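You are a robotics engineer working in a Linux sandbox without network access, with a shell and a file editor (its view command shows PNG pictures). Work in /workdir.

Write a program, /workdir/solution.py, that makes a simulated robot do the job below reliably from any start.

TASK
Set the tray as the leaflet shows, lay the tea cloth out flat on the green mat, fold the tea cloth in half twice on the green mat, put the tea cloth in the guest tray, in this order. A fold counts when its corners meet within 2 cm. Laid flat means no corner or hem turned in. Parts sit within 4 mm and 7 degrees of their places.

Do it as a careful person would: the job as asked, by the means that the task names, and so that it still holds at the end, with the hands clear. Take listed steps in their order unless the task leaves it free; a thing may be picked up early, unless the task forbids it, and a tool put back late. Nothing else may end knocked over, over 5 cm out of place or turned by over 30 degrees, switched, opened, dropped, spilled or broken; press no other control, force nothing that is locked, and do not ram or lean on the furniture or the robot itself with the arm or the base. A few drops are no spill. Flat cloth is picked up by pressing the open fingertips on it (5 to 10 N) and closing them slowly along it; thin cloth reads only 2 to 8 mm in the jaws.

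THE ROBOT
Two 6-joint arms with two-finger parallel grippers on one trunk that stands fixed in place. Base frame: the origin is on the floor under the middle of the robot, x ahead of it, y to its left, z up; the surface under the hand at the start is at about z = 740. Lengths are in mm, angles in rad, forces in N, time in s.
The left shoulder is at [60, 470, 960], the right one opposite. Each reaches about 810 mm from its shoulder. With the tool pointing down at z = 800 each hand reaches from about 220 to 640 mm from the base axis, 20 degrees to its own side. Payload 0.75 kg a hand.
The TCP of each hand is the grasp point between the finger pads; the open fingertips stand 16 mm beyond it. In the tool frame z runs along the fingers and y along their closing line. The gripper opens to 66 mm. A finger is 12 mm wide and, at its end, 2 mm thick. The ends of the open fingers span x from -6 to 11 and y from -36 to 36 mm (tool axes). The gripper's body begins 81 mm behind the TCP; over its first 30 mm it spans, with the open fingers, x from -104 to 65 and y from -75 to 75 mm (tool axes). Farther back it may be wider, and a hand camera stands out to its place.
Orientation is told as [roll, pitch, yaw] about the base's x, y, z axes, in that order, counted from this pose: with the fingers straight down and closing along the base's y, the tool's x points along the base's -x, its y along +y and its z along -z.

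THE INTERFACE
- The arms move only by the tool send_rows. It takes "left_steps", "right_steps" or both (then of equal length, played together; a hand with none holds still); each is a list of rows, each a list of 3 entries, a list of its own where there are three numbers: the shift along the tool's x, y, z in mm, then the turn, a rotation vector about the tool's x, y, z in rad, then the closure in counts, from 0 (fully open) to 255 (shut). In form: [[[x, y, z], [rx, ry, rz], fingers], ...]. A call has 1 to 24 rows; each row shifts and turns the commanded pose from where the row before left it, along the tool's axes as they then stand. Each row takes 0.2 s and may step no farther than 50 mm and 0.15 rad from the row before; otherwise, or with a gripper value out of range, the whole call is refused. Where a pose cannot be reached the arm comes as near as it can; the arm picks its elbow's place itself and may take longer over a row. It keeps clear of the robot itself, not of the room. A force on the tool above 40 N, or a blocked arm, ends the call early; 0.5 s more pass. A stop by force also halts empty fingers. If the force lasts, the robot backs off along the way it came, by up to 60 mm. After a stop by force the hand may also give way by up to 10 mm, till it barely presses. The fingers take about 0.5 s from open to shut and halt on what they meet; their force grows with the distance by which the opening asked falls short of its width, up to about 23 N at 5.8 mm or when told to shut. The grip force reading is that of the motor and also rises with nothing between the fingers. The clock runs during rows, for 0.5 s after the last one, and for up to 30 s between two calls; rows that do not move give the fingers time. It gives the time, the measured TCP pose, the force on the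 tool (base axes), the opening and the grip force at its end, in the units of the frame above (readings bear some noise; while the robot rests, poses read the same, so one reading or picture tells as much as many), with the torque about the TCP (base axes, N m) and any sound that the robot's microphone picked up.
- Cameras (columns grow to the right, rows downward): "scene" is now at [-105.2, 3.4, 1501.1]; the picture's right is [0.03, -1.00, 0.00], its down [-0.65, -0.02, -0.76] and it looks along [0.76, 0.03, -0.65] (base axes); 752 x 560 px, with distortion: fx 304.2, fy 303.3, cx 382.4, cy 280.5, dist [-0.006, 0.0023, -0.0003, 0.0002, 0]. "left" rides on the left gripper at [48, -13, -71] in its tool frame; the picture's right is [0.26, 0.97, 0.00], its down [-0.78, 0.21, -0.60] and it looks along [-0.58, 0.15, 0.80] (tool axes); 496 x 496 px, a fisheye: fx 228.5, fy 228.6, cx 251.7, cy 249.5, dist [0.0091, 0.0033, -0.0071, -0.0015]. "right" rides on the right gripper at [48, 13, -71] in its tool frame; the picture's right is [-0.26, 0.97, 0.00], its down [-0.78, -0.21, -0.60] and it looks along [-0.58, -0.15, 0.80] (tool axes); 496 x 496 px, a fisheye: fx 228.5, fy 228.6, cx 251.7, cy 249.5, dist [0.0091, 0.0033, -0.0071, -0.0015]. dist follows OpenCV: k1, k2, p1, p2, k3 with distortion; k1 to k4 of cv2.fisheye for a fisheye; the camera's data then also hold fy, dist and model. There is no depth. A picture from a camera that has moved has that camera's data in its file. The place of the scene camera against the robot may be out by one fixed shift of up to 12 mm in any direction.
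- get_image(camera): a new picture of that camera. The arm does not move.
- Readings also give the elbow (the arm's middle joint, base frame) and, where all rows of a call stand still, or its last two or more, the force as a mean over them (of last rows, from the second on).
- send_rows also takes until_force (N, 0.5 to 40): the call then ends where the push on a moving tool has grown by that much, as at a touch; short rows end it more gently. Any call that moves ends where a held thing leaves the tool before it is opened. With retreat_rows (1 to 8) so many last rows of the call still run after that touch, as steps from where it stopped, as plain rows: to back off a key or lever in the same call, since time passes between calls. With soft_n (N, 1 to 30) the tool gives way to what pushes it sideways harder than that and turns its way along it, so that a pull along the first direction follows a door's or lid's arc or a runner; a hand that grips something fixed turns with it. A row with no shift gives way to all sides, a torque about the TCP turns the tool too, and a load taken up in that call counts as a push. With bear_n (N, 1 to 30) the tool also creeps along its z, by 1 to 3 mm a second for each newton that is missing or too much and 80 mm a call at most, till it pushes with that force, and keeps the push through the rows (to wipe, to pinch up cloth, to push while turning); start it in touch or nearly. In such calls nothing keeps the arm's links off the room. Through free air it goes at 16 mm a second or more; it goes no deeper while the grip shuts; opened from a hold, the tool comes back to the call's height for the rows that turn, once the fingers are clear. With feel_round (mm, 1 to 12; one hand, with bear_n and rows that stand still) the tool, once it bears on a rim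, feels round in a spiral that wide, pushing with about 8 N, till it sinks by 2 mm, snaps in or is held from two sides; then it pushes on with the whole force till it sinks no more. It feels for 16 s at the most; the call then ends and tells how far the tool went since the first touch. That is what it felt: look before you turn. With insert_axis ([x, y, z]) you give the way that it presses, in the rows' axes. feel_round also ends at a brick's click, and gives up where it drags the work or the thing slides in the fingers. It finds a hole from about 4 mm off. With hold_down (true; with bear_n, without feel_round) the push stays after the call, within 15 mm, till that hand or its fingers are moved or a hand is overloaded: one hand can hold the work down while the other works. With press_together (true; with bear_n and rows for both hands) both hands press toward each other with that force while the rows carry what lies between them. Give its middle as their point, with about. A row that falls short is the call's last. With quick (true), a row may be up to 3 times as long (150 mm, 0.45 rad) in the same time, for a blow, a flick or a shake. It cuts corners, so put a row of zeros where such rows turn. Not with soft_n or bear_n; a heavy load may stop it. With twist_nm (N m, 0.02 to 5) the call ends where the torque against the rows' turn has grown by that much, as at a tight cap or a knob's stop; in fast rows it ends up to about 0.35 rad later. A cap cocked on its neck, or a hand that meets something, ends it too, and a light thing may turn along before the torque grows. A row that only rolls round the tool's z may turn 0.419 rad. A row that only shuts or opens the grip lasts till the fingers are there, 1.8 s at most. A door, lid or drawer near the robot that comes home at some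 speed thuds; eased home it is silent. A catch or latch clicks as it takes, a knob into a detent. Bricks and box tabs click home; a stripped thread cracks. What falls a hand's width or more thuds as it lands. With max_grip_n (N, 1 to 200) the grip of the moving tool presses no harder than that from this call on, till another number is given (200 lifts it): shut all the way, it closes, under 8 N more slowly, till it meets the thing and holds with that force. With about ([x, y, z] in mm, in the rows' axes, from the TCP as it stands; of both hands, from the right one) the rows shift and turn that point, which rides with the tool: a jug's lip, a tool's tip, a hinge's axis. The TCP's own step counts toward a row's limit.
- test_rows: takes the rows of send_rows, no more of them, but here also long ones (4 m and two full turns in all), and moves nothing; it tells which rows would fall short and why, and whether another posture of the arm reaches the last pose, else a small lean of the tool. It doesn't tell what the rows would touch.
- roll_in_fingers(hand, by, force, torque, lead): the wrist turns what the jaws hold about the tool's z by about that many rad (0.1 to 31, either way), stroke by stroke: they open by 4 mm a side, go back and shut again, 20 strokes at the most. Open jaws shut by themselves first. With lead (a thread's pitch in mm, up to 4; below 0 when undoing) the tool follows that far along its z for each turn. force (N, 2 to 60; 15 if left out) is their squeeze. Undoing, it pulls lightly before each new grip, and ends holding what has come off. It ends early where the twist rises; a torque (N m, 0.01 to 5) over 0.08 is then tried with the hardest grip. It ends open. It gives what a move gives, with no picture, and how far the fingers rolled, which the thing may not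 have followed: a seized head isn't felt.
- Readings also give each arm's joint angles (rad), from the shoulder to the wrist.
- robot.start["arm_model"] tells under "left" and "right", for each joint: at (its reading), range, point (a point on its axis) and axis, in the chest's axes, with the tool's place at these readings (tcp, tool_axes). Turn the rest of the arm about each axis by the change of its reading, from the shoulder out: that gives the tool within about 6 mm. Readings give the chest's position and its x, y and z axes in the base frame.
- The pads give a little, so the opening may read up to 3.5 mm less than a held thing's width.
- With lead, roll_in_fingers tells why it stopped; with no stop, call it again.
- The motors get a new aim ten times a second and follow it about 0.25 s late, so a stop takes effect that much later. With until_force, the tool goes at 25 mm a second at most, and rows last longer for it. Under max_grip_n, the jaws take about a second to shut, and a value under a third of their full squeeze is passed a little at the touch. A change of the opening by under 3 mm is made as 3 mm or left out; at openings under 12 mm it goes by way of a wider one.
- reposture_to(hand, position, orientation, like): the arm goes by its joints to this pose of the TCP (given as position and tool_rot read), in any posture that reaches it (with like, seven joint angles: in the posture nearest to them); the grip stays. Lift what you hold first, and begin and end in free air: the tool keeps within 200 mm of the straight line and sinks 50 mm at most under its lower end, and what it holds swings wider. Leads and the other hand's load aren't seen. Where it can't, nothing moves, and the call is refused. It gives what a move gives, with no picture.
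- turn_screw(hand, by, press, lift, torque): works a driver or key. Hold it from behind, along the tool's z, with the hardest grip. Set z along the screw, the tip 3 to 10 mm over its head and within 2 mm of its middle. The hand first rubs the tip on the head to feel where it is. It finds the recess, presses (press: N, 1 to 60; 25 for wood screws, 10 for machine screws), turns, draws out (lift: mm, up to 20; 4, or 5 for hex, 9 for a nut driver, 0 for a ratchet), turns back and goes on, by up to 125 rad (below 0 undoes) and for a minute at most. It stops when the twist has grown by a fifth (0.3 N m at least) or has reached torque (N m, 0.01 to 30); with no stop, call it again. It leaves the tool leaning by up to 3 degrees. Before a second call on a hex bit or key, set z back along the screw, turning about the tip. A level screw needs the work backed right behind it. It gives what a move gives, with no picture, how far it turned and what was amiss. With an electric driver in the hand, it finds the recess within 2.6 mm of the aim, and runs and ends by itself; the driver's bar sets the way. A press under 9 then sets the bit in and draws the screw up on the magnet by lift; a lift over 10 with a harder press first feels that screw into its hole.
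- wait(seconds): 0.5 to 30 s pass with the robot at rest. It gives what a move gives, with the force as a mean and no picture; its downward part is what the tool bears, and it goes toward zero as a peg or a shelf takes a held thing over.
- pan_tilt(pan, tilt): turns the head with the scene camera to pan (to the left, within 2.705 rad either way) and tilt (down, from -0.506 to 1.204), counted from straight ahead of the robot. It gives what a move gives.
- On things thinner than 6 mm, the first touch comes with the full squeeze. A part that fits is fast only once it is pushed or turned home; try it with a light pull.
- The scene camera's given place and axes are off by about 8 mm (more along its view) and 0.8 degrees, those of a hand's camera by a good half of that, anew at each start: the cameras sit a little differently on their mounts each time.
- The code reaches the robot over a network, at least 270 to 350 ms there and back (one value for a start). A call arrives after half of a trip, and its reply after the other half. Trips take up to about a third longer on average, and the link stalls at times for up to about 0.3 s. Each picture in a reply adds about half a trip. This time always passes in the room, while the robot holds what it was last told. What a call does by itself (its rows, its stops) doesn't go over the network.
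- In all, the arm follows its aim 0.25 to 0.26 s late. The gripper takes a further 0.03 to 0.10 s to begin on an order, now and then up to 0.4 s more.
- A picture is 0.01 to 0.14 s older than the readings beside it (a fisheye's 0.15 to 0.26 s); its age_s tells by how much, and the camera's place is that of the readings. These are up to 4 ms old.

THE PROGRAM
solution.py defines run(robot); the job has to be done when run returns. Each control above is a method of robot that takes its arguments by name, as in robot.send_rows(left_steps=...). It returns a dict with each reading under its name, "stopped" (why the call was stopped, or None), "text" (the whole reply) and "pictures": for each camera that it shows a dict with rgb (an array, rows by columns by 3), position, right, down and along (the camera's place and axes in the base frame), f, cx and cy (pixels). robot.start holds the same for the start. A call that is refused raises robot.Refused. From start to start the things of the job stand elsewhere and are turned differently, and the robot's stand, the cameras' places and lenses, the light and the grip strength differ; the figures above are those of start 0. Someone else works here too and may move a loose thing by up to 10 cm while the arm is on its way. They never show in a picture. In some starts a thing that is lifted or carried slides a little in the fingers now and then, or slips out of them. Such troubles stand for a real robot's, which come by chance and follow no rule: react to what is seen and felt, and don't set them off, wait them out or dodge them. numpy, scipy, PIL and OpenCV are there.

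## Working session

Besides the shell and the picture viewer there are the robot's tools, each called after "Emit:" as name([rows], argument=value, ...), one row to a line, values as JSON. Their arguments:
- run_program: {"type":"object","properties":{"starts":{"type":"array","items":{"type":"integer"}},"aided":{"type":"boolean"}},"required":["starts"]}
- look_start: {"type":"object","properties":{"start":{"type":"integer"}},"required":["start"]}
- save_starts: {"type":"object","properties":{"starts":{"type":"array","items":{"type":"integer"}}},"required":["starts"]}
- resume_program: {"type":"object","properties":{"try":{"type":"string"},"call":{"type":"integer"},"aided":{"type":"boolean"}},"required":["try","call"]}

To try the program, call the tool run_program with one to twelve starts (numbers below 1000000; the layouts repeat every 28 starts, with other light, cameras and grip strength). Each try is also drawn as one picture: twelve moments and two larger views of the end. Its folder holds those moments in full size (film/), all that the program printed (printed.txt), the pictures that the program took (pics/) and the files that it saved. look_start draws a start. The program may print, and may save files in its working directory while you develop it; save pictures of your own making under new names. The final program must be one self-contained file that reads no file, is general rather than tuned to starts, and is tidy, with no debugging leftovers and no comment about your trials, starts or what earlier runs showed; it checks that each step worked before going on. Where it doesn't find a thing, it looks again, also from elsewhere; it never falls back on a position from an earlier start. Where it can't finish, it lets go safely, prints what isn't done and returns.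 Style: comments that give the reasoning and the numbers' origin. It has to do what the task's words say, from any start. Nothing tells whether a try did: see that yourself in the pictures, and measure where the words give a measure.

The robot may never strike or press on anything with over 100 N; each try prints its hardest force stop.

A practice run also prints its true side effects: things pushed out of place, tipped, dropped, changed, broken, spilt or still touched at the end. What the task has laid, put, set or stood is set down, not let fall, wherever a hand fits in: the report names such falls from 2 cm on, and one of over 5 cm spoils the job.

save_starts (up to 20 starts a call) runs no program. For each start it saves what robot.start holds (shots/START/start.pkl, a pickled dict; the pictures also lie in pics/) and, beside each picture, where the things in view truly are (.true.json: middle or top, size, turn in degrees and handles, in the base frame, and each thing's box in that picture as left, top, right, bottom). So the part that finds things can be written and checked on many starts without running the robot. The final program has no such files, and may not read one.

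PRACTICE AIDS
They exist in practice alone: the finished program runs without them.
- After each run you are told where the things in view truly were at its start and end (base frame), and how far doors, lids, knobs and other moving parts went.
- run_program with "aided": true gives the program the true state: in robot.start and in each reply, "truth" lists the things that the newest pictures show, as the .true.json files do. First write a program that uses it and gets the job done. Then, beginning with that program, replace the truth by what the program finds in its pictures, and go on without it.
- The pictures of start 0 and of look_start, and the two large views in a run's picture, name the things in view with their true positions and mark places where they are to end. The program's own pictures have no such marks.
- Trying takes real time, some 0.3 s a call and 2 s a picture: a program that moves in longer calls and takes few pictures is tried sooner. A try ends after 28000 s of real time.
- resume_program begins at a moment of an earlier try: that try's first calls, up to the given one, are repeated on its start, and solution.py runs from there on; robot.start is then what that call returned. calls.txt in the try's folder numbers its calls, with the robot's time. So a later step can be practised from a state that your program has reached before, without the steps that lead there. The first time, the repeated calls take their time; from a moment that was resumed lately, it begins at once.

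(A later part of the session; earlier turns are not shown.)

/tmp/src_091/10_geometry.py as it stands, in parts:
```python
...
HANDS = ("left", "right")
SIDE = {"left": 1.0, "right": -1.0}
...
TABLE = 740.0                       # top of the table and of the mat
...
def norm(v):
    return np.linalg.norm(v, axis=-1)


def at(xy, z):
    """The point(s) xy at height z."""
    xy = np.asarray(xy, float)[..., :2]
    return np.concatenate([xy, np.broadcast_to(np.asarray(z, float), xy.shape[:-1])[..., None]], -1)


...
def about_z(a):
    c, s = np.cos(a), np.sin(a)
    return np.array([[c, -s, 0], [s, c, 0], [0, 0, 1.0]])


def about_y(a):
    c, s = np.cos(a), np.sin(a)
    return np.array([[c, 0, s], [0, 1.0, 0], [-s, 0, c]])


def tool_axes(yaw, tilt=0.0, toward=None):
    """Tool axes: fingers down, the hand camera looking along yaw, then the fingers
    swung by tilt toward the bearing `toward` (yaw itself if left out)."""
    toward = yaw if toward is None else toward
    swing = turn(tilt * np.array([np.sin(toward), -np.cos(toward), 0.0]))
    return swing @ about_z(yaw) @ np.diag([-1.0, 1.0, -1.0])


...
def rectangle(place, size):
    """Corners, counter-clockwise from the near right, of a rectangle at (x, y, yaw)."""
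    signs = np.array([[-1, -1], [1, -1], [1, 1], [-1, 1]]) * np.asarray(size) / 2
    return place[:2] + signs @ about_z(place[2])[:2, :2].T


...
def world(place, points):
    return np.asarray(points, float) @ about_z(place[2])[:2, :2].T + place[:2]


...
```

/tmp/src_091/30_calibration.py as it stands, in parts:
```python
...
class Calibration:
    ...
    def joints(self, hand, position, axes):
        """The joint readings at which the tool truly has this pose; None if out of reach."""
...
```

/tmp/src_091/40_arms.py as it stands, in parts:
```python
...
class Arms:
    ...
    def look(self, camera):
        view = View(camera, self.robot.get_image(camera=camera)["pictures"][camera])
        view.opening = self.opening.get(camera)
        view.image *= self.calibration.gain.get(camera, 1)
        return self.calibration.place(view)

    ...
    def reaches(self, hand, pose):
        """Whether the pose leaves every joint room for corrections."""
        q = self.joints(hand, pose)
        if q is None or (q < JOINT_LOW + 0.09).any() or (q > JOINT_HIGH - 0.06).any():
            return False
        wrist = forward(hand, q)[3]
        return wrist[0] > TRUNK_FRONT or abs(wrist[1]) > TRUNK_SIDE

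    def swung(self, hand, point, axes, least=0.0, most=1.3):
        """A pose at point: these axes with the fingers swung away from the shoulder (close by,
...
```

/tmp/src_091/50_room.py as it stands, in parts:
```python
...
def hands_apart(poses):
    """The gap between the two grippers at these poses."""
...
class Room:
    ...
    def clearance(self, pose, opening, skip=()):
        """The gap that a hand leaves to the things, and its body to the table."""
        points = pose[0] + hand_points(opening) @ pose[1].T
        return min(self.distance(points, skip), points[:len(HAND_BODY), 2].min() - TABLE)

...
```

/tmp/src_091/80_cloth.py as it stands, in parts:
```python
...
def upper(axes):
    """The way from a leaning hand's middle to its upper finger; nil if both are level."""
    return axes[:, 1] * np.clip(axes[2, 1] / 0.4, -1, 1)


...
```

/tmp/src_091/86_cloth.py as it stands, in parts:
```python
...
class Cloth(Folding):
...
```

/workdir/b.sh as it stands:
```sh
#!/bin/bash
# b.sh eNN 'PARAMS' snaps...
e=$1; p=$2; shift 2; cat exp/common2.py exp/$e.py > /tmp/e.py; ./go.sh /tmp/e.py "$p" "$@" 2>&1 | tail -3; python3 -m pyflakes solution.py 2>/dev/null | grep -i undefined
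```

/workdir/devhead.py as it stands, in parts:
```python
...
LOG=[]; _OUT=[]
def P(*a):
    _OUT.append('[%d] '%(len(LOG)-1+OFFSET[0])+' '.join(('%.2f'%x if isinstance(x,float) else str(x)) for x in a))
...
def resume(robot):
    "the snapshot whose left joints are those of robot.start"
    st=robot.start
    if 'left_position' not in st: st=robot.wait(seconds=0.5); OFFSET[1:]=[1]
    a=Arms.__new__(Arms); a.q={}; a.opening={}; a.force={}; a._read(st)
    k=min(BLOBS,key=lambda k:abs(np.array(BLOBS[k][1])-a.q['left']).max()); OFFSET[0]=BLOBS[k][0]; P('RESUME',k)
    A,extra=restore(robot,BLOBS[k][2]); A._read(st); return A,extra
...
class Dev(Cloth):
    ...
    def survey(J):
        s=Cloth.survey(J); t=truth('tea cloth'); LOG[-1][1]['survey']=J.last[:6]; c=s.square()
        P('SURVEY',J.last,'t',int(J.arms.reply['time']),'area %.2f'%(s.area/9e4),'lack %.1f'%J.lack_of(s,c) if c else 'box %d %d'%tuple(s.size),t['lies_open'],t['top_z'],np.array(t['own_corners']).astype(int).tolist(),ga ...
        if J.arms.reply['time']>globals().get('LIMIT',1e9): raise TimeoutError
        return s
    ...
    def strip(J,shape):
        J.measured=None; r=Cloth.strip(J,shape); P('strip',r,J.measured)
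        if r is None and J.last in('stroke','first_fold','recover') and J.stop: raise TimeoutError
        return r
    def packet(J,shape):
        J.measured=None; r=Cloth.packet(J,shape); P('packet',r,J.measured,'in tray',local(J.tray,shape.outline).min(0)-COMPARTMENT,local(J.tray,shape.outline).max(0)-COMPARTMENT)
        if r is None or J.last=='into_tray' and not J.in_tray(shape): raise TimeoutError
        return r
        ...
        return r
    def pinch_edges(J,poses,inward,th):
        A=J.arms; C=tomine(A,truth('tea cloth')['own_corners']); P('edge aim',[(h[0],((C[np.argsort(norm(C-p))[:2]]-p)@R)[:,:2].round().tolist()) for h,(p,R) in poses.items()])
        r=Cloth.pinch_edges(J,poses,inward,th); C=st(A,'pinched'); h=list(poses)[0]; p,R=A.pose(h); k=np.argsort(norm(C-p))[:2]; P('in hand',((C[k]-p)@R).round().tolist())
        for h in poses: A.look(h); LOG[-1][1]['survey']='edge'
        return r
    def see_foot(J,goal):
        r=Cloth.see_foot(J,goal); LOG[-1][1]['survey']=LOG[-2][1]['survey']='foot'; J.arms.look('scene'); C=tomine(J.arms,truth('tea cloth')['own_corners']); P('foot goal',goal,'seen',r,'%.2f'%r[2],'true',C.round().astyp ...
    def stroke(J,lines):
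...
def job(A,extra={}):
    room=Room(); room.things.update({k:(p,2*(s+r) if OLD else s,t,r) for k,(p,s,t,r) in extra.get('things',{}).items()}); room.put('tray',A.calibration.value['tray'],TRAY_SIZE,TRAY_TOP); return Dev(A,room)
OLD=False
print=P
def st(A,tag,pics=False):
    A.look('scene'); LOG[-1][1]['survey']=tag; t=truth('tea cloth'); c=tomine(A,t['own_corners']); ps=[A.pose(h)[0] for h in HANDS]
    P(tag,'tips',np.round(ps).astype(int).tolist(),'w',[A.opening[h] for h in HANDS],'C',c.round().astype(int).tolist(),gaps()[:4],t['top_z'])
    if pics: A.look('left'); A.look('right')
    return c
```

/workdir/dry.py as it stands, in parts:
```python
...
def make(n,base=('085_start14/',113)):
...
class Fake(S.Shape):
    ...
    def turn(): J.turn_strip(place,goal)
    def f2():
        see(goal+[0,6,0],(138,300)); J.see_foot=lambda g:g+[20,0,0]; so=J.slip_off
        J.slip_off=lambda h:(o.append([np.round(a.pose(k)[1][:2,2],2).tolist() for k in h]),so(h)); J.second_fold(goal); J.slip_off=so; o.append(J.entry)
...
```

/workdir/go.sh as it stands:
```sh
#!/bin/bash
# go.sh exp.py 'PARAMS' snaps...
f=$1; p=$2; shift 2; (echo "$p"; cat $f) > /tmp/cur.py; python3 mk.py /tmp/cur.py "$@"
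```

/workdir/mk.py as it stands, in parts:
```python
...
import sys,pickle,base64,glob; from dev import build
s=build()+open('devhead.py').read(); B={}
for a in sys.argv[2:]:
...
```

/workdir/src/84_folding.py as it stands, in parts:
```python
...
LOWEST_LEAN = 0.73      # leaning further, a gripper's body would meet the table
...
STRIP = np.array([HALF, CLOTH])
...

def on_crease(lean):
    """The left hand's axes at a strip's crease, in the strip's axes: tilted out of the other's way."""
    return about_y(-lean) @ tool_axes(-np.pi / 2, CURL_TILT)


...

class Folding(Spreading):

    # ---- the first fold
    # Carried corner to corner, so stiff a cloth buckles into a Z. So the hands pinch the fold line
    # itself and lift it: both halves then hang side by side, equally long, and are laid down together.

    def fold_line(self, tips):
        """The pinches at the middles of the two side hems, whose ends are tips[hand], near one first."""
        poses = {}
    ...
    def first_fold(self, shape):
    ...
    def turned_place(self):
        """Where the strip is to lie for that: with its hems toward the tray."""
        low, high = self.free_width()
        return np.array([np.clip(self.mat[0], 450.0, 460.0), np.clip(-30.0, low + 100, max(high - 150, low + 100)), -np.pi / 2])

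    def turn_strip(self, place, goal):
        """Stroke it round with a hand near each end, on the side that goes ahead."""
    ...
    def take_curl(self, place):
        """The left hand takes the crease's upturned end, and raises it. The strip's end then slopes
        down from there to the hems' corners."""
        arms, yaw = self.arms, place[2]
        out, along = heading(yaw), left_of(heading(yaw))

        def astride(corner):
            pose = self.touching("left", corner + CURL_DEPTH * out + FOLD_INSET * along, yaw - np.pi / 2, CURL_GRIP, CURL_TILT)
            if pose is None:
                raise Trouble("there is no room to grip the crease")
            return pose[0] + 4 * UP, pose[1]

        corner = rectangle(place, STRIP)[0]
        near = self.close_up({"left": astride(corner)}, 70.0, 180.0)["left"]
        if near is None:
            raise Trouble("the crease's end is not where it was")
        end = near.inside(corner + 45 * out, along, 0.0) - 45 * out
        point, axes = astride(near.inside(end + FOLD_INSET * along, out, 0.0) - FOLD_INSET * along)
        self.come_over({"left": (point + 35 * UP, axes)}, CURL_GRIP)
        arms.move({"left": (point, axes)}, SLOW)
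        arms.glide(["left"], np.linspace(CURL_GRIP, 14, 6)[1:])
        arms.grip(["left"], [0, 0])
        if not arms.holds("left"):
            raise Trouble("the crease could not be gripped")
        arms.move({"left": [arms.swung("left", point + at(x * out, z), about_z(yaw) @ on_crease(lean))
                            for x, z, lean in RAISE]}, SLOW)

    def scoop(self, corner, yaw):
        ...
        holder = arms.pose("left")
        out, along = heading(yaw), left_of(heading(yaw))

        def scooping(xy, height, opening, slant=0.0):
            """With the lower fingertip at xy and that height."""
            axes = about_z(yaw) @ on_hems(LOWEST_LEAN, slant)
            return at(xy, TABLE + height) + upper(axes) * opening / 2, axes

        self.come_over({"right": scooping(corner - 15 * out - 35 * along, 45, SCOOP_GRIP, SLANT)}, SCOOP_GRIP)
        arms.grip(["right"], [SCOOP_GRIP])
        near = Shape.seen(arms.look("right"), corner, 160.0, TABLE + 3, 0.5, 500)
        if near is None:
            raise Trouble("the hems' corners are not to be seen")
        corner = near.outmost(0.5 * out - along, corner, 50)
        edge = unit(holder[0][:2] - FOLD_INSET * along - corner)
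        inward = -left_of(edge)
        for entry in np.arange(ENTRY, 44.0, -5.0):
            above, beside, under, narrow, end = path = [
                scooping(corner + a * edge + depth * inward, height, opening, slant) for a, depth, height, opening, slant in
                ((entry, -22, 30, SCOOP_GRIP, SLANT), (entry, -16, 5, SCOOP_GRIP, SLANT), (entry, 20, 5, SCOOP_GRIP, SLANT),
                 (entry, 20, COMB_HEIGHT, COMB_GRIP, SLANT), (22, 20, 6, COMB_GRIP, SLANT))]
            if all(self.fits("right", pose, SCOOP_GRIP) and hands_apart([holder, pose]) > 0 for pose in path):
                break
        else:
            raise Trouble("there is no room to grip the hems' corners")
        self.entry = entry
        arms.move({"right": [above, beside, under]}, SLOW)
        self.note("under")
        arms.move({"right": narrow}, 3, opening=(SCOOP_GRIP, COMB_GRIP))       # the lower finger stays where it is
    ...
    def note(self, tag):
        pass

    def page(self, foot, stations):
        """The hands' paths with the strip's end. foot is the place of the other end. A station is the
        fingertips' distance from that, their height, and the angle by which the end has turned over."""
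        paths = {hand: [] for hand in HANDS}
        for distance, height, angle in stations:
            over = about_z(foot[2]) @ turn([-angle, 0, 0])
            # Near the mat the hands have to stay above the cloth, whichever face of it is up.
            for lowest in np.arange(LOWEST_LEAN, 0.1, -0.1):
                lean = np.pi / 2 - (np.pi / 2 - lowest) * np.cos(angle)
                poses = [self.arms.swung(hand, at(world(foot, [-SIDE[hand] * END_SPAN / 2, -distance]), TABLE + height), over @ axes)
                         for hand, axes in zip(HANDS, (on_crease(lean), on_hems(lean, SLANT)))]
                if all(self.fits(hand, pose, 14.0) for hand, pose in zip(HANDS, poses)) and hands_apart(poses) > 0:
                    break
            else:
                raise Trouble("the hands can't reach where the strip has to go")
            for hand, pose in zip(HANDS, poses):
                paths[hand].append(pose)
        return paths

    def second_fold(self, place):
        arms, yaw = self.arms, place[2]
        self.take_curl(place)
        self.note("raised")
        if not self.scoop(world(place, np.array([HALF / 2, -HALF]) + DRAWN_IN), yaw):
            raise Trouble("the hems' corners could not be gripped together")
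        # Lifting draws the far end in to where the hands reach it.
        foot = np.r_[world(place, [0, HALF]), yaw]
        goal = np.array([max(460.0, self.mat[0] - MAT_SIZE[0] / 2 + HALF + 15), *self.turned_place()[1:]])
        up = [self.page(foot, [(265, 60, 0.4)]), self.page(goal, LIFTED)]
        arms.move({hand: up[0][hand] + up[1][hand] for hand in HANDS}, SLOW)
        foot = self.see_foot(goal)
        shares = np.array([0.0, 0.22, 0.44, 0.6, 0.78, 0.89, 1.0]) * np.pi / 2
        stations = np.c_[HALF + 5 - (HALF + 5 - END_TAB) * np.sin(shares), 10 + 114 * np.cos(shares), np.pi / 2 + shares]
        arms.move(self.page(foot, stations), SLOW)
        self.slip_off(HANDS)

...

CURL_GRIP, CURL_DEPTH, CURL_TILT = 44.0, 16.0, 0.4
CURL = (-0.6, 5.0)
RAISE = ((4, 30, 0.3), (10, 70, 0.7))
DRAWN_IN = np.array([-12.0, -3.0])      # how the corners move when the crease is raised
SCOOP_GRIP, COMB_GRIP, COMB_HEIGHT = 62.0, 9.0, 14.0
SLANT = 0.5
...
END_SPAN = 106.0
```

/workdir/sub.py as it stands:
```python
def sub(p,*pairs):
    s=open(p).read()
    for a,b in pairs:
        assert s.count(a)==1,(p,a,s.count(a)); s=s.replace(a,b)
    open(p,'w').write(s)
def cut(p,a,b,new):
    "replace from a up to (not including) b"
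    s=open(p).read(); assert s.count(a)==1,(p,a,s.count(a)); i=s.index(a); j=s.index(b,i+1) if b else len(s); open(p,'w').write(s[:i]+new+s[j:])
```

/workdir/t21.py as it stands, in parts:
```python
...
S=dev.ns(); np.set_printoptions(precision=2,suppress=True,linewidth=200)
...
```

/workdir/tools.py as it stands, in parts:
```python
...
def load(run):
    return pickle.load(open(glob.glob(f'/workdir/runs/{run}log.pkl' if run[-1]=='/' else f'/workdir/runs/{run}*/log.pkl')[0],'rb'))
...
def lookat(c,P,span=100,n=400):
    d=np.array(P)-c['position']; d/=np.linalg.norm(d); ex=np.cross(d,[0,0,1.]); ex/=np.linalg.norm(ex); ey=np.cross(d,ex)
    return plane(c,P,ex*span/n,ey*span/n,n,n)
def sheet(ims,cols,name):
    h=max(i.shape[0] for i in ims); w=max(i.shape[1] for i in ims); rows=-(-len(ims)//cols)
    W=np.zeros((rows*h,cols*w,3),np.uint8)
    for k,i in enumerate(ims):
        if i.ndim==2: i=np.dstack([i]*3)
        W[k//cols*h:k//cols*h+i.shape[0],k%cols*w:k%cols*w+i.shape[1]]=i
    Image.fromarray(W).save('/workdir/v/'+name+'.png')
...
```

```bash
cd /workdir && cat > t32.py <<'E'
from dry import *
J=make(14); a=J.arms
np.set_printoptions(precision=2,suppress=True,linewidth=200)
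goal=J.turned_place(); yaw=goal[2]
def on_hems(lean,slant): return S.tool_axes(slant+np.pi,lean,slant+np.pi/2)
def on_crease(lean,an): return S.about_y(-lean)@S.tool_axes(np.pi/2+an)
for lean,an in ((.7,0),(.9,0),(1.1,0),(.7,.4),(.9,.4),(1.1,.4)):
  for slant in (0.2,0.35,0.5,0.7):
    K=(np.array([327,45-26,810.]),S.about_z(yaw)@on_crease(lean,an)); o=[]
    for e in (80,70,60,50):
        ax=S.about_z(yaw)@on_hems(.73,slant); p=np.array([330,-93+e,745.])+S.upper(ax)*31
        o.append(round(S.hands_apart([K,(p,ax)])))
    p0=np.array([292,-93+60,745.])+S.upper(ax)*31
    print(lean,an,slant,o,a.joints('left',K),'%.0f'%J.room.clearance(K,0.),a.joints('right',(p,ax)),a.joints('right',(p0,ax)),a.reaches('right',(p0,ax)),'%.0f'%J.room.clearance((p0,ax),62.))
E
python3 t32.py 2>&1 | sed 's/array//g'
```

```text
0.7 0 0.2 [-18, -13, -12, -8] [-0.86  0.53  1.83 -1.13  0.48  0.09] 64 [ 1.21  0.7   1.73 -1.19  0.66  0.45] [ 1.3   0.69  1.74 -1.16  0.71  0.5 ] False -4
0.7 0 0.35 [-16, -8, -2, 2] [-0.86  0.53  1.83 -1.13  0.48  0.09] 64 [ 1.19  0.67  1.8  -1.33  0.54  0.46] [ 1.28  0.66  1.81 -1.29  0.59  0.5 ] False -5
0.7 0 0.5 [-14, -7, -1, 6] [-0.86  0.53  1.83 -1.13  0.48  0.09] 64 [ 1.16  0.64  1.86 -1.51  0.43  0.49] [ 1.25  0.63  1.88 -1.46  0.48  0.53] True -3
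0.7 0 0.7 [-11, -6, 0, 8] [-0.86  0.53  1.83 -1.13  0.48  0.09] 64 [ 1.1   0.61  1.91 -1.84  0.28  0.63] [ 1.2   0.6   1.94 -1.76  0.34  0.64] True -11
0.9 0 0.2 [-14, -14, -11, -6] [-0.81  0.56  1.93 -1.69  0.57  0.68] 50 [ 1.21  0.7   1.73 -1.19  0.66  0.45] [ 1.3   0.69  1.74 -1.16  0.71  0.5 ] False -4
0.9 0 0.35 [-7, -2, 2, 4] [-0.81  0.56  1.93 -1.69  0.57  0.68] 50 [ 1.19  0.67  1.8  -1.33  0.54  0.46] [ 1.28  0.66  1.81 -1.29  0.59  0.5 ] False -5
0.9 0 0.5 [-5, 0, 7, 17] [-0.81  0.56  1.93 -1.69  0.57  0.68] 50 [ 1.16  0.64  1.86 -1.51  0.43  0.49] [ 1.25  0.63  1.88 -1.46  0.48  0.53] True -3
0.9 0 0.7 [-6, 2, 9, 16] [-0.81  0.56  1.93 -1.69  0.57  0.68] 50 [ 1.1   0.61  1.91 -1.84  0.28  0.63] [ 1.2   0.6   1.94 -1.76  0.34  0.64] True -11
1.1 0 0.2 [-13, -11, -6, 2] [-0.76  0.63  1.99 -2.    0.79  1.02] 30 [ 1.21  0.7   1.73 -1.19  0.66  0.45] [ 1.3   0.69  1.74 -1.16  0.71  0.5 ] False -4
1.1 0 0.35 [-3, 0, 2, 11] [-0.76  0.63  1.99 -2.    0.79  1.02] 30 [ 1.19  0.67  1.8  -1.33  0.54  0.46] [ 1.28  0.66  1.81 -1.29  0.59  0.5 ] False -5
1.1 0 0.5 [1, 7, 15, 23] [-0.76  0.63  1.99 -2.    0.79  1.02] 30 [ 1.16  0.64  1.86 -1.51  0.43  0.49] [ 1.25  0.63  1.88 -1.46  0.48  0.53] True -3
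1.1 0 0.7 [3, 11, 18, 26] [-0.76  0.63  1.99 -2.    0.79  1.02] 30 [ 1.1   0.61  1.91 -1.84  0.28  0.63] [ 1.2   0.6   1.94 -1.76  0.34  0.64] True -11
0.7 0.4 0.2 [-14, -13, -9, -7] [-0.85  0.53  1.83 -1.14  0.48 -0.3 ] 58 [ 1.21  0.7   1.73 -1.19  0.66  0.45] [ 1.3   0.69  1.74 -1.16  0.71  0.5 ] False -4
0.7 0.4 0.35 [-6, -4, -2, 1] [-0.85  0.53  1.83 -1.14  0.48 -0.3 ] 58 [ 1.19  0.67  1.8  -1.33  0.54  0.46] [ 1.28  0.66  1.81 -1.29  0.59  0.5 ] False -5
0.7 0.4 0.5 [-4, -1, 3, 6] [-0.85  0.53  1.83 -1.14  0.48 -0.3 ] 58 [ 1.16  0.64  1.86 -1.51  0.43  0.49] [ 1.25  0.63  1.88 -1.46  0.48  0.53] True -3
0.7 0.4 0.7 [-2, 2, 7, 11] [-0.85  0.53  1.83 -1.14  0.48 -0.3 ] 58 [ 1.1   0.61  1.91 -1.84  0.28  0.63] [ 1.2   0.6   1.94 -1.76  0.34  0.64] True -11
0.9 0.4 0.2 [-12, -11, -11, -3] [-0.8   0.56  1.93 -1.7   0.58  0.28] 42 [ 1.21  0.7   1.73 -1.19  0.66  0.45] [ 1.3   0.69  1.74 -1.16  0.71  0.5 ] False -4
0.9 0.4 0.35 [-4, -1, 2, 6] [-0.8   0.56  1.93 -1.7   0.58  0.28] 42 [ 1.19  0.67  1.8  -1.33  0.54  0.46] [ 1.28  0.66  1.81 -1.29  0.59  0.5 ] False -5
0.9 0.4 0.5 [-1, 2, 6, 15] [-0.8   0.56  1.93 -1.7   0.58  0.28] 42 [ 1.16  0.64  1.86 -1.51  0.43  0.49] [ 1.25  0.63  1.88 -1.46  0.48  0.53] True -3
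0.9 0.4 0.7 [2, 7, 11, 18] [-0.8   0.56  1.93 -1.7   0.58  0.28] 42 [ 1.1   0.61  1.91 -1.84  0.28  0.63] [ 1.2   0.6   1.94 -1.76  0.34  0.64] True -11
1.1 0.4 0.2 [-12, -10, -8, 0] [-0.76  0.63  1.99 -2.01  0.79  0.63] 25 [ 1.21  0.7   1.73 -1.19  0.66  0.45] [ 1.3   0.69  1.74 -1.16  0.71  0.5 ] False -4
1.1 0.4 0.35 [0, 6, 8, 13] [-0.76  0.63  1.99 -2.01  0.79  0.63] 25 [ 1.19  0.67  1.8  -1.33  0.54  0.46] [ 1.28  0.66  1.81 -1.29  0.59  0.5 ] False -5
1.1 0.4 0.5 [4, 9, 17, 25] [-0.76  0.63  1.99 -2.01  0.79  0.63] 25 [ 1.16  0.64  1.86 -1.51  0.43  0.49] [ 1.25  0.63  1.88 -1.46  0.48  0.53] True -3
1.1 0.4 0.7 [9, 13, 20, 27] [-0.76  0.63  1.99 -2.01  0.79  0.63] 25 [ 1.1   0.61  1.91 -1.84  0.28  0.63] [ 1.2   0.6   1.94 -1.76  0.34  0.64] True -11
```

```bash
cd /workdir && python3 - <<'E'
from sub import *
f='src/84_folding.py'
cut(f,'def on_crease(lean):','class Folding','''def on_crease(lean, over):
    """The left hand's axes at a strip's crease, in the strip's axes, with the cloth turned over by that angle."""
    return about_y(-lean) @ tool_axes(np.pi / 2 + over)


def on_hems(lean, over):
    """The same for the right hand at the strip's end, slanted toward the crease."""
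    lean = np.pi / 2 - (np.pi / 2 - lean) * np.cos(over)    # it stays above the cloth, whichever face is up
    return turn([-over, 0, 0]) @ tool_axes(SLANT + np.pi, lean, SLANT + np.pi / 2)


''')
sub(f,
('''np.clip(self.mat[0], 450.0, 460.0)''','''TURNED_X'''),
('''yaw - np.pi / 2, CURL_GRIP, CURL_TILT)''','''yaw + np.pi / 2, CURL_GRIP)'''),
('''on_crease(lean))
                            for x, z, lean in RAISE]}''','''on_crease(lean, over))
                            for x, z, lean, over in RAISE]}'''),
('''        def scooping(xy, height, opening, slant=0.0):
            """With the lower fingertip at xy and that height."""
            axes = about_z(yaw) @ on_hems(LOWEST_LEAN, slant)
''','''        axes = about_z(yaw) @ on_hems(LOWEST_LEAN, 0.0)

        def scooping(xy, height, opening):
            """With the lower fingertip at xy and that height."""
'''),
('45, SCOOP_GRIP, SLANT)}','45, SCOOP_GRIP)}'),
('''height, opening, slant) for a, depth, height, opening, slant in
                ((entry, -22, 30, SCOOP_GRIP, SLANT), (entry, -16, 5, SCOOP_GRIP, SLANT), (entry, 20, 5, SCOOP_GRIP, SLANT),
                 (entry, 20, COMB_HEIGHT, COMB_GRIP, SLANT), (22, 20, 6, COMB_GRIP, SLANT))]''',
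'''height, opening) for a, depth, height, opening in
                ((entry, -20, 30, SCOOP_GRIP), (entry, -14, 5, SCOOP_GRIP), (entry, 20, 5, SCOOP_GRIP),
                 (entry, 20, COMB_HEIGHT, COMB_GRIP), (22, 20, 6, COMB_GRIP))]'''),
('''            over = about_z(foot[2]) @ turn([-angle, 0, 0])
            # Near the mat the hands have to stay above the cloth, whichever face of it is up.
            for lowest in np.arange(LOWEST_LEAN, 0.1, -0.1):
                lean = np.pi / 2 - (np.pi / 2 - lowest) * np.cos(angle)
                poses = [self.arms.swung(hand, at(world(foot, [-SIDE[hand] * END_SPAN / 2, -distance]), TABLE + height), over @ axes)
                         for hand, axes in zip(HANDS, (on_crease(lean), on_hems(lean, SLANT)))]
''','''            for less in np.arange(0.0, 0.7, 0.1):
                # The left wrist's range ends short of the half turn.
                both = on_crease(LOWEST_LEAN + 0.35 * np.sin(angle) - less, min(angle, 2.65)), on_hems(LOWEST_LEAN - less, angle)
                poses = [self.arms.swung(hand, at(world(foot, [-SIDE[hand] * END_SPAN / 2, -distance]), TABLE + height),
                                         about_z(foot[2]) @ axes) for hand, axes in zip(HANDS, both)]
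'''),
('CURL_GRIP, CURL_DEPTH, CURL_TILT = 44.0, 16.0, 0.4','CURL_GRIP, CURL_DEPTH = 44.0, 16.0\nTURNED_X = 472.0\nFOOT_X = 450.0'),
('RAISE = ((4, 30, 0.3), (10, 70, 0.7))','RAISE = ((4, 30, 0.4, 0.15), (10, 70, 1.0, 0.4))'),
('max(460.0, self.mat[0]','max(FOOT_X, self.mat[0]'),
)
E
sed -i 's/J.see_foot=lambda g:g+\[20,0,0\]/J.see_foot=lambda g:g+[12,0,0]/' dry.py; time python3 dry.py
```

```text
0 [465.  30.] 388 [[[-0.0, -0.66], [-0.47, 0.45]], np.float64(70.0)]
1 [465. -70.] 400 [("the hands can't reach where the strip has to go", ['second_fold:2317', 'page:2298'])]
2 [415.  80.] 310 [[[-0.0, -0.66], [-0.45, 0.46]], np.float64(70.0)]
3 [465. -70.] 396 [("the hands can't reach where the strip has to go", ['second_fold:2317', 'page:2298'])]
4 [465. -70.] 400 [[[-0.01, -0.58], [-0.43, 0.37]], np.float64(70.0)]
5 [465. -70.] 374 [("the hands can't reach where the strip has to go", ['second_fold:2317', 'page:2298'])]
6 [465.  30.] 338 [[[-0.0, -0.66], [-0.47, 0.45]], np.float64(70.0)]
7 [515. -70.] 400 [[[-0.0, -0.66], [-0.34, 0.55]], np.float64(70.0)]
8 [465. -70.] 326 [("the hands can't reach where the cloth has to go", ['first_fold:2166', 'go:1600']), ("the hands can't reach where the strip has to go", ['second_fold:2317', 'page:2298'])]
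9 [465.  30.] 394 [[[-0.0, -0.66], [-0.47, 0.45]], np.float64(70.0)]
10 [465.  30.] 346 [[[-0.0, -0.66], [-0.47, 0.45]], np.float64(70.0)]
11 [465. -70.] 386 [("the hands can't reach where the strip has to go", ['second_fold:2317', 'page:2298'])]
12 [465. -70.] 368 [("the hands can't reach where the strip has to go", ['second_fold:2317', 'page:2298'])]
13 [465. -70.] 400 [("the hands can't reach where the strip has to go", ['second_fold:2317', 'page:2298'])]
14 [465. -70.] 400 [[[-0.0, -0.66], [-0.47, 0.45]], np.float64(70.0)]
15 [ 415. -120.] 400 [[[-0.0, -0.66], [-0.52, 0.38]], np.float64(70.0)]
16 [465.  30.] 352 [[[-0.0, -0.66], [-0.47, 0.45]], np.float64(70.0)]
17 [465. -20.] 388 [[[-0.0, -0.66], [-0.47, 0.45]], np.float64(70.0)]
18 [465.  30.] 400 [[[-0.0, -0.66], [-0.47, 0.45]], np.float64(70.0)]
19 [465. -70.] 352 [("the hands can't reach where the cloth has to go", ['first_fold:2166', 'go:1600']), ("the hands can't reach where the strip has to go", ['second_fold:2317', 'page:2298'])]
20 [465. -70.] 400 [[[-0.0, -0.66], [-0.47, 0.45]], np.float64(70.0)]
21 [465. -70.] 400 [("the hands can't reach where the strip has to go", ['second_fold:2317', 'page:2298'])]
22 [465.  30.] 400 [[[-0.0, -0.66], [-0.47, 0.45]], np.float64(70.0)]
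23 [ 415. -170.] 346 [("the hands can't reach where the cloth has to go", ['first_fold:2166', 'go:1600']), ('there is no room to turn the strip', ['turn_strip:2213']), ('there is no room to grip the crease', ['second_fold:2305', 'take_curl:2228', 'astride:2224'])]
24 [465. -70.] 338 [("the hands can't reach where the strip has to go", ['second_fold:2317', 'page:2298'])]
25 [ 415. -120.] 374 [("the hands can't reach where the cloth has to go", ['first_fold:2166', 'go:1600']), ("the hands can't reach where the strip has to go", ['second_fold:2317', 'page:2298'])]
26 [465. -70.] 400 [("the hands can't reach where the strip has to go", ['second_fold:2317', 'page:2298'])]
27 [465. -70.] 388 [("the hands can't reach where the strip has to go", ['second_fold:2317', 'page:2298'])]
real	0m42.051s
user	0m41.452s
sys	0m0.742s
```

```bash
cd /workdir && python3 - <<'E'
from sub import *
cut('devhead.py','    def pinch_edges(J','    def see_foot(J','''    def note(J,tag):
        st(J.arms,tag)
        if tag in PICS:
            for h in HANDS: J.arms.look(h); LOG[-1][1]['survey']=tag
''')
sub('devhead.py',("LOG[-1][1]['survey']=LOG[-2][1]['survey']='foot'","LOG[-1][1]['survey']='foot'"),("OLD=False","OLD=False; PICS=('raised','under','shut')"))
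E
cat > exp/e69.py <<'E'

@harness
def run(robot):
    A,extra=resume(robot); J=job(A,extra); s=J.survey(); J.first_fold(s); s=J.survey(); place=J.strip(s)
    for _ in range(3):
        goal=J.turned_place(); P('goal',goal)
        if norm(rectangle(place,STRIP)-rectangle(goal,STRIP)).max()<30: break
        J.turn_strip(place,goal); place=J.strip(J.survey())
    J.second_fold(place); s=J.survey(); P(J.entry,Cloth.packet(J,s),J.measured)
E
./b.sh e69 'OLD=True' 085_start14:87
```

```text
(no output)
```

Emit:
resume_program(try="085_start14", call=87, aided=true)

```text
start 14: the program ran to its end; ended at 392 s after 71 calls; force stops 0; side effects: gt cloth is still touched; picture: runs/095_start14/film.png
truly, at the start (base frame, mm): drip bowl middle [545.0, 394.0, 755.0], turned 175.0 degrees; tea mug middle [604.0, 204.0, 777.0], turned -75.0 degrees; tea infuser middle [726.0, 281.0, 764.0], turned 142.0 degrees; mug lid middle [609.0, 306.0, 754.0], turned -152.0 degrees; tea cloth middle [392.0, 307.0, 760.0], its own corners [[312.0, 383.0, 750.0], [327.0, 214.0, 749.0], [462.0, 222.0, 745.0], [467.0, 399.0, 745.0]], 32% lying open; green mat top [465.0, -70.0, 740.0], turned -90.0 degrees; tray top [413.0, -400.0, 746.0], turned -90.0 degrees; bamboo basket middle [394.0, 307.0, 755.0], turned -87.0 degrees
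truly, at the end (base frame, mm): drip bowl middle [545.0, 394.0, 755.0], turned 175.0 degrees; tea mug middle [604.0, 204.0, 777.0], turned -75.0 degrees; tea infuser middle [726.0, 281.0, 764.0], turned 142.0 degrees; mug lid middle [609.0, 306.0, 754.0], turned -152.0 degrees; tea cloth middle [454.0, -19.0, 753.0], its own corners [[610.0, -84.0, 745.0], [313.0, -94.0, 741.0], [305.0, -80.0, 747.0], [605.0, -80.0, 746.0]], 47% lying open; green mat top [465.0, -70.0, 740.0], turned -90.0 degrees; tray top [413.0, -400.0, 746.0], turned -90.0 degrees; bamboo basket middle [394.0, 307.0, 755.0], turned -87.0 degrees; guest tray middle [460.0, -400.0, 748.0], turned 180.0 degrees
```

```bash
cd /workdir; d=$(ls -d runs/095*); cat $d/out.txt | cut -c1-260; cat t26.py t31.py
```

```text
[87] RESUME 085_start14:87
[89] SURVEY in t 205 area 0.96 lack 0.8 1.00 749.00 [[301, 99, 741], [310, -199, 741], [601, -196, 744], [601, 100, 743]] [298, 296, 300, 291, 421, 417]
[89] SNAP
[89] > first_fold
[93] aim off [2.9, -2.1]
[96] press ('l', 'x -4.6 y 3.1 z 1.2 roll 0.8 tilt 0 F 5 up -5') ('r', 'x 1.2 y -1.0 z 1.6 roll -0.3 tilt 0 F 8 up -2')
[100] press ('l', 'x 0.7 y 0.0 z 0.9 roll 0.2 tilt 0 F 5 up -5')
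[105] press ('l', 'x -2.0 y 3.0 z 1.0 roll 0.5 tilt 0 F 5 up -7')
[108] pinched [2.3, 2.3]
[124] SURVEY first_fold t 298 area 0.48 box 156 306 0.52 756.00 [[474, 129, 744], [480, -166, 741], [480, -170, 746], [467, 126, 745]] [295, 296, 8, 4, 299, 292]
[124] SNAP
[124] strip [407.  -26.7   0. ] (array([146.2, 150.5]), array([299.7, 300.4]))
[124] goal [472.  -30.   -1.6]
[124] > turn_strip
[129] > stroke {'left': ([433.0, 74.0], [110.0, -60.0]), 'right': ([381.0, -128.0], [-36.0, 57.0])}
[132] SURVEY stroke t 323 area 0.48 box 308 156 0.53 756.00 [[612, 18, 745], [378, -171, 741], [376, -173, 745], [606, 19, 746]] [301, 300, 6, 3, 304, 297]
[132] SNAP
[132] strip [446.8 -25.3  -0.9] (array([146.1, 152. ]), array([297.9, 305.3]))
[132] goal [472.  -30.   -1.6]
[132] > turn_strip
[140] > stroke {'right': ([531.0, 7.0], [29.0, -67.0]), 'left': ([362.0, -57.0], [22.0, 57.0])}
[142] SURVEY stroke t 349 area 0.49 box 308 155 0.51 756.00 [[629, -84, 745], [334, -111, 741], [331, -111, 744], [625, -80, 746]] [296, 296, 6, 3, 299, 293]
[142] SNAP
[142] strip [469.1 -27.4  -1.5] (array([148.6, 149.5]), array([298.6, 300.7]))
[142] goal [472.  -30.   -1.6]
[142] > second_fold
[152] raised tips [[331, 12, 811], [292, -644, 987]] w [2.5, 0.0] C [[609, -84, 745], [311, -94, 741], [304, -80, 747], [604, -80, 746]] [298, 300, 6, 16] 820.00
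[158] Traceback (most recent call last):
  File "solution.py", line 2458, in go
    try: f(Rec(robot))
         ~^^^^^^^^^^^^
  File "solution.py", line 2587, in run
    J.second_fold(place); s=J.survey(); P(J.entry,Cloth.packet(J,s),J.measured)
    ~~~~~~~~~~~~~^^^^^^^
  File "solution.py", line 2481, in f
    self.last=name; return getattr(Cloth,name)(self,*a,**k)
                           ~~~~~~~~~~~~~~~~~~~^^^^^^^^^^^^^
  File "solution.py", line 2307, in second_fold
    if not self.scoop(world(place, np.array([HALF / 2, -HALF]) + DRAWN_IN), yaw):
           ~~~~~~~~~~^^^^^^^^^^^^^^^^^^^^^^^^^^^^^^^^^^^^^^^^^^^^^^^^^^^^^^^^^^^
  File "solution.py", line 2271, in scoop
    raise Trouble("there is no room to grip the hems' corners")
<run_path>.Trouble: there is no room to grip the hems' corners

[158] real 271.61
"t26.py run_dir:i,j ... : hand pictures as they are, scene pictures zoomed on the cloth"
import sys; from tools import *
ims=[]
for spec in sys.argv[1:]:
    run,idx=spec.split(':'); run+='/'; L=load(run)
    idx=[i for i,(n,k,r) in enumerate(L) if n=='get_image' and k.get('survey','')[:4] in idx.split(',')] if not idx[0].isdigit() else map(int,idx.split(','))
    for i in idx:
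        n,k,r=L[i]; c=r['pictures'][k['camera']]
        if k['camera']=='scene':
            t=[t for t in r['truth'] if t['name']=='tea cloth'][0]; m=np.array(t['centre'],float); im=lookat(c,m,330,400)
        else: im=cv2.resize(c['rgb'][40:420,60:440],(400,400),interpolation=cv2.INTER_CUBIC)
        im=(255*(im/255.)**.65).astype(np.uint8).copy(); cv2.putText(im,'%s %d %s'%(run,i,k.get('survey','')),(3,14),0,.5,(255,255,0),1); ims.append(im)
sheet(ims,4,'a')
"t31.py run_dir:i,j ... : large crops round the fingertips"
import sys; from tools import *
ims=[]
for spec in sys.argv[1:]:
    run,idx=spec.split(':'); run+='/'; L=load(run)
    for i in map(int,idx.split(',')):
        n,k,r=L[i]; c=r['pictures'][k['camera']]
        if k['camera']=='scene':
            t=[t for t in r['truth'] if t['name']=='tea cloth'][0]; m=np.array(t['centre'],float); im=lookat(c,m,220,520)
        else: im=cv2.resize(c['rgb'][30:330,100:400],(520,520),interpolation=cv2.INTER_CUBIC)
        im=(255*(im/255.)**.6).astype(np.uint8).copy(); cv2.putText(im,'%s %d %s %s'%(run,i,k['camera'],k.get('survey','')),(3,14),0,.5,(255,255,0),1); ims.append(im)
sheet(ims,3,'a')
```

```bash
cd /workdir && python3 - <<'E'
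from tools import *
L=load('095_start14/')
print([(i,k['camera'],k.get('survey')) for i,(n,k,r) in enumerate(L) if n=='get_image'])
E
python3 t31.py 095_start14:$(python3 -c "
from tools import *
L=load('095_start14/')
print(','.join([str(i) for i,(n,k,r) in enumerate(L) if n=='get_image'][3:]))")
```

```text
[(2, 'scene', 'in'), (5, 'left', None), (6, 'right', None), (37, 'scene', 'first_'), (45, 'scene', 'stroke'), (55, 'scene', 'stroke'), (58, 'left', None), (65, 'scene', 'raised'), (66, 'left', 'raised'), (67, 'right', 'raised'), (71, 'right', None)]
```

View /workdir/v/a.png

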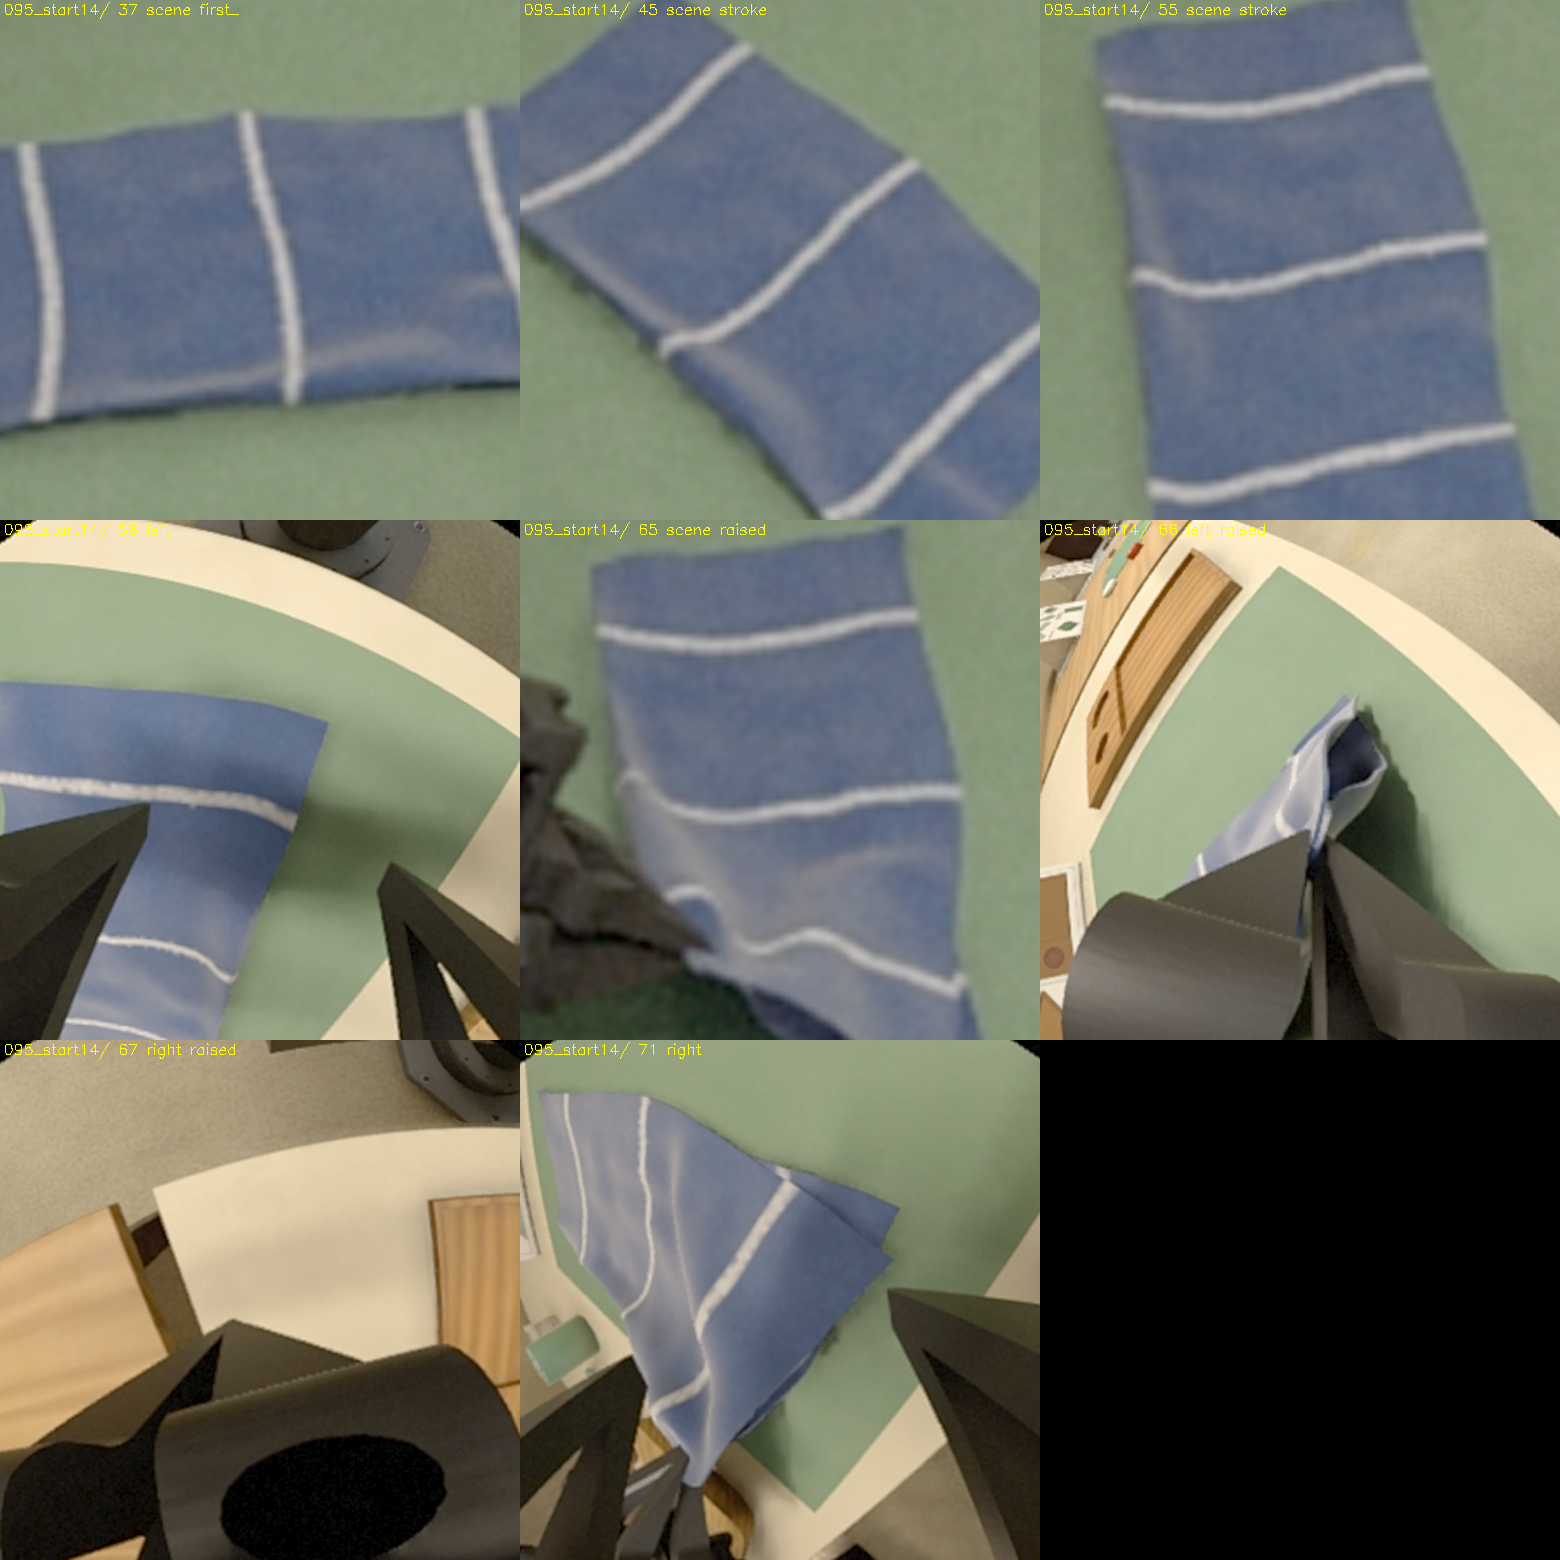

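```bash
cd /workdir && python3 - <<'E'
from tools import *
L=load('095_start14/')
for i in range(22,36):
    n,k,r=L[i]
    if 'right_position' in r: print(i,n,len(k.get('right_steps',[])),r['right_position'],r['right_tool_rot'],r['right_grip_width'],r['right_contact_force'])
ims=[]
for i,m,s in ((37,(350,-160,745),130),(45,(320,-60,745),130),(55,(335,20,745),130)):
    c=L[i][2]['pictures']['scene']; im=lookat(c,np.array(m,float),s,520); ims.append((255*(im/255.)**.6).astype(np.uint8))
for i,(a,b) in ((58,(100,200)),(66,(100,200)),(71,(120,130))):
    c=L[i][2]['pictures'][L[i][1]['camera']]; im=cv2.resize(c['rgb'][a:a+160,b:b+160],(520,520),interpolation=cv2.INTER_CUBIC); ims.append((255*(im/255.)**.6).astype(np.uint8))
sheet(ims,3,'a')
E
```

```text
22 send_rows 24 [494.2, -165.3, 917.4] [-0.421, -0.015, 1.543] 2.3 [3.7, 2.7, -0.6]
23 send_rows 23 [504.0, -162.9, 915.5] [-1.285, -0.03, 1.555] 2.4 [-0.1, 0.7, 1.4]
24 send_rows 3 [503.9, -163.0, 915.2] [-1.285, -0.028, 1.555] 2.4 [0.6, 0.1, 0.9]
25 send_rows 17 [392.6, -161.7, 829.3] [-1.084, -0.031, 1.536] 2.3 [-0.5, -0.7, 0.7]
26 send_rows 16 [328.5, -160.6, 758.9] [-0.74, -0.028, 1.523] 2.3 [2.1, 1.5, -1.7]
27 send_rows 18 [338.2, -158.1, 761.9] [-0.281, -0.014, 1.534] 2.3 [-1.8, -1.8, 2.1]
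28 send_rows 18 [350.7, -156.9, 762.8] [0.185, -0.007, 1.534] 2.3 [-2.2, -2.3, 0.4]
29 send_rows 17 [361.3, -154.9, 761.6] [0.599, 0.002, 1.539] 2.2 [-4.4, -2.3, 5.0]
30 send_rows 1 [359.6, -153.7, 765.4] [0.609, 0.0, 1.536] 29.2 [-2.6, -1.7, 6.1]
31 send_rows 12 [359.9, -153.8, 835.2] [0.606, 0.003, 1.537] 30.2 [3.2, 2.2, -1.0]
32 send_rows 0 [359.7, -153.8, 835.4] [0.606, 0.003, 1.537] 30.2 [3.3, 2.9, -1.5]
33 send_rows 0 [359.6, -153.9, 835.6] [0.606, 0.003, 1.537] 30.2 [2.1, 2.0, -2.5]
34 send_rows 0 [359.4, -154.1, 835.9] [0.606, 0.003, 1.537] 30.2 [2.6, 2.3, -1.0]
35 send_rows 0 [359.1, -153.6, 836.7] [0.607, 0.003, 1.537] 30.2 [2.5, 0.9, -2.6]
```

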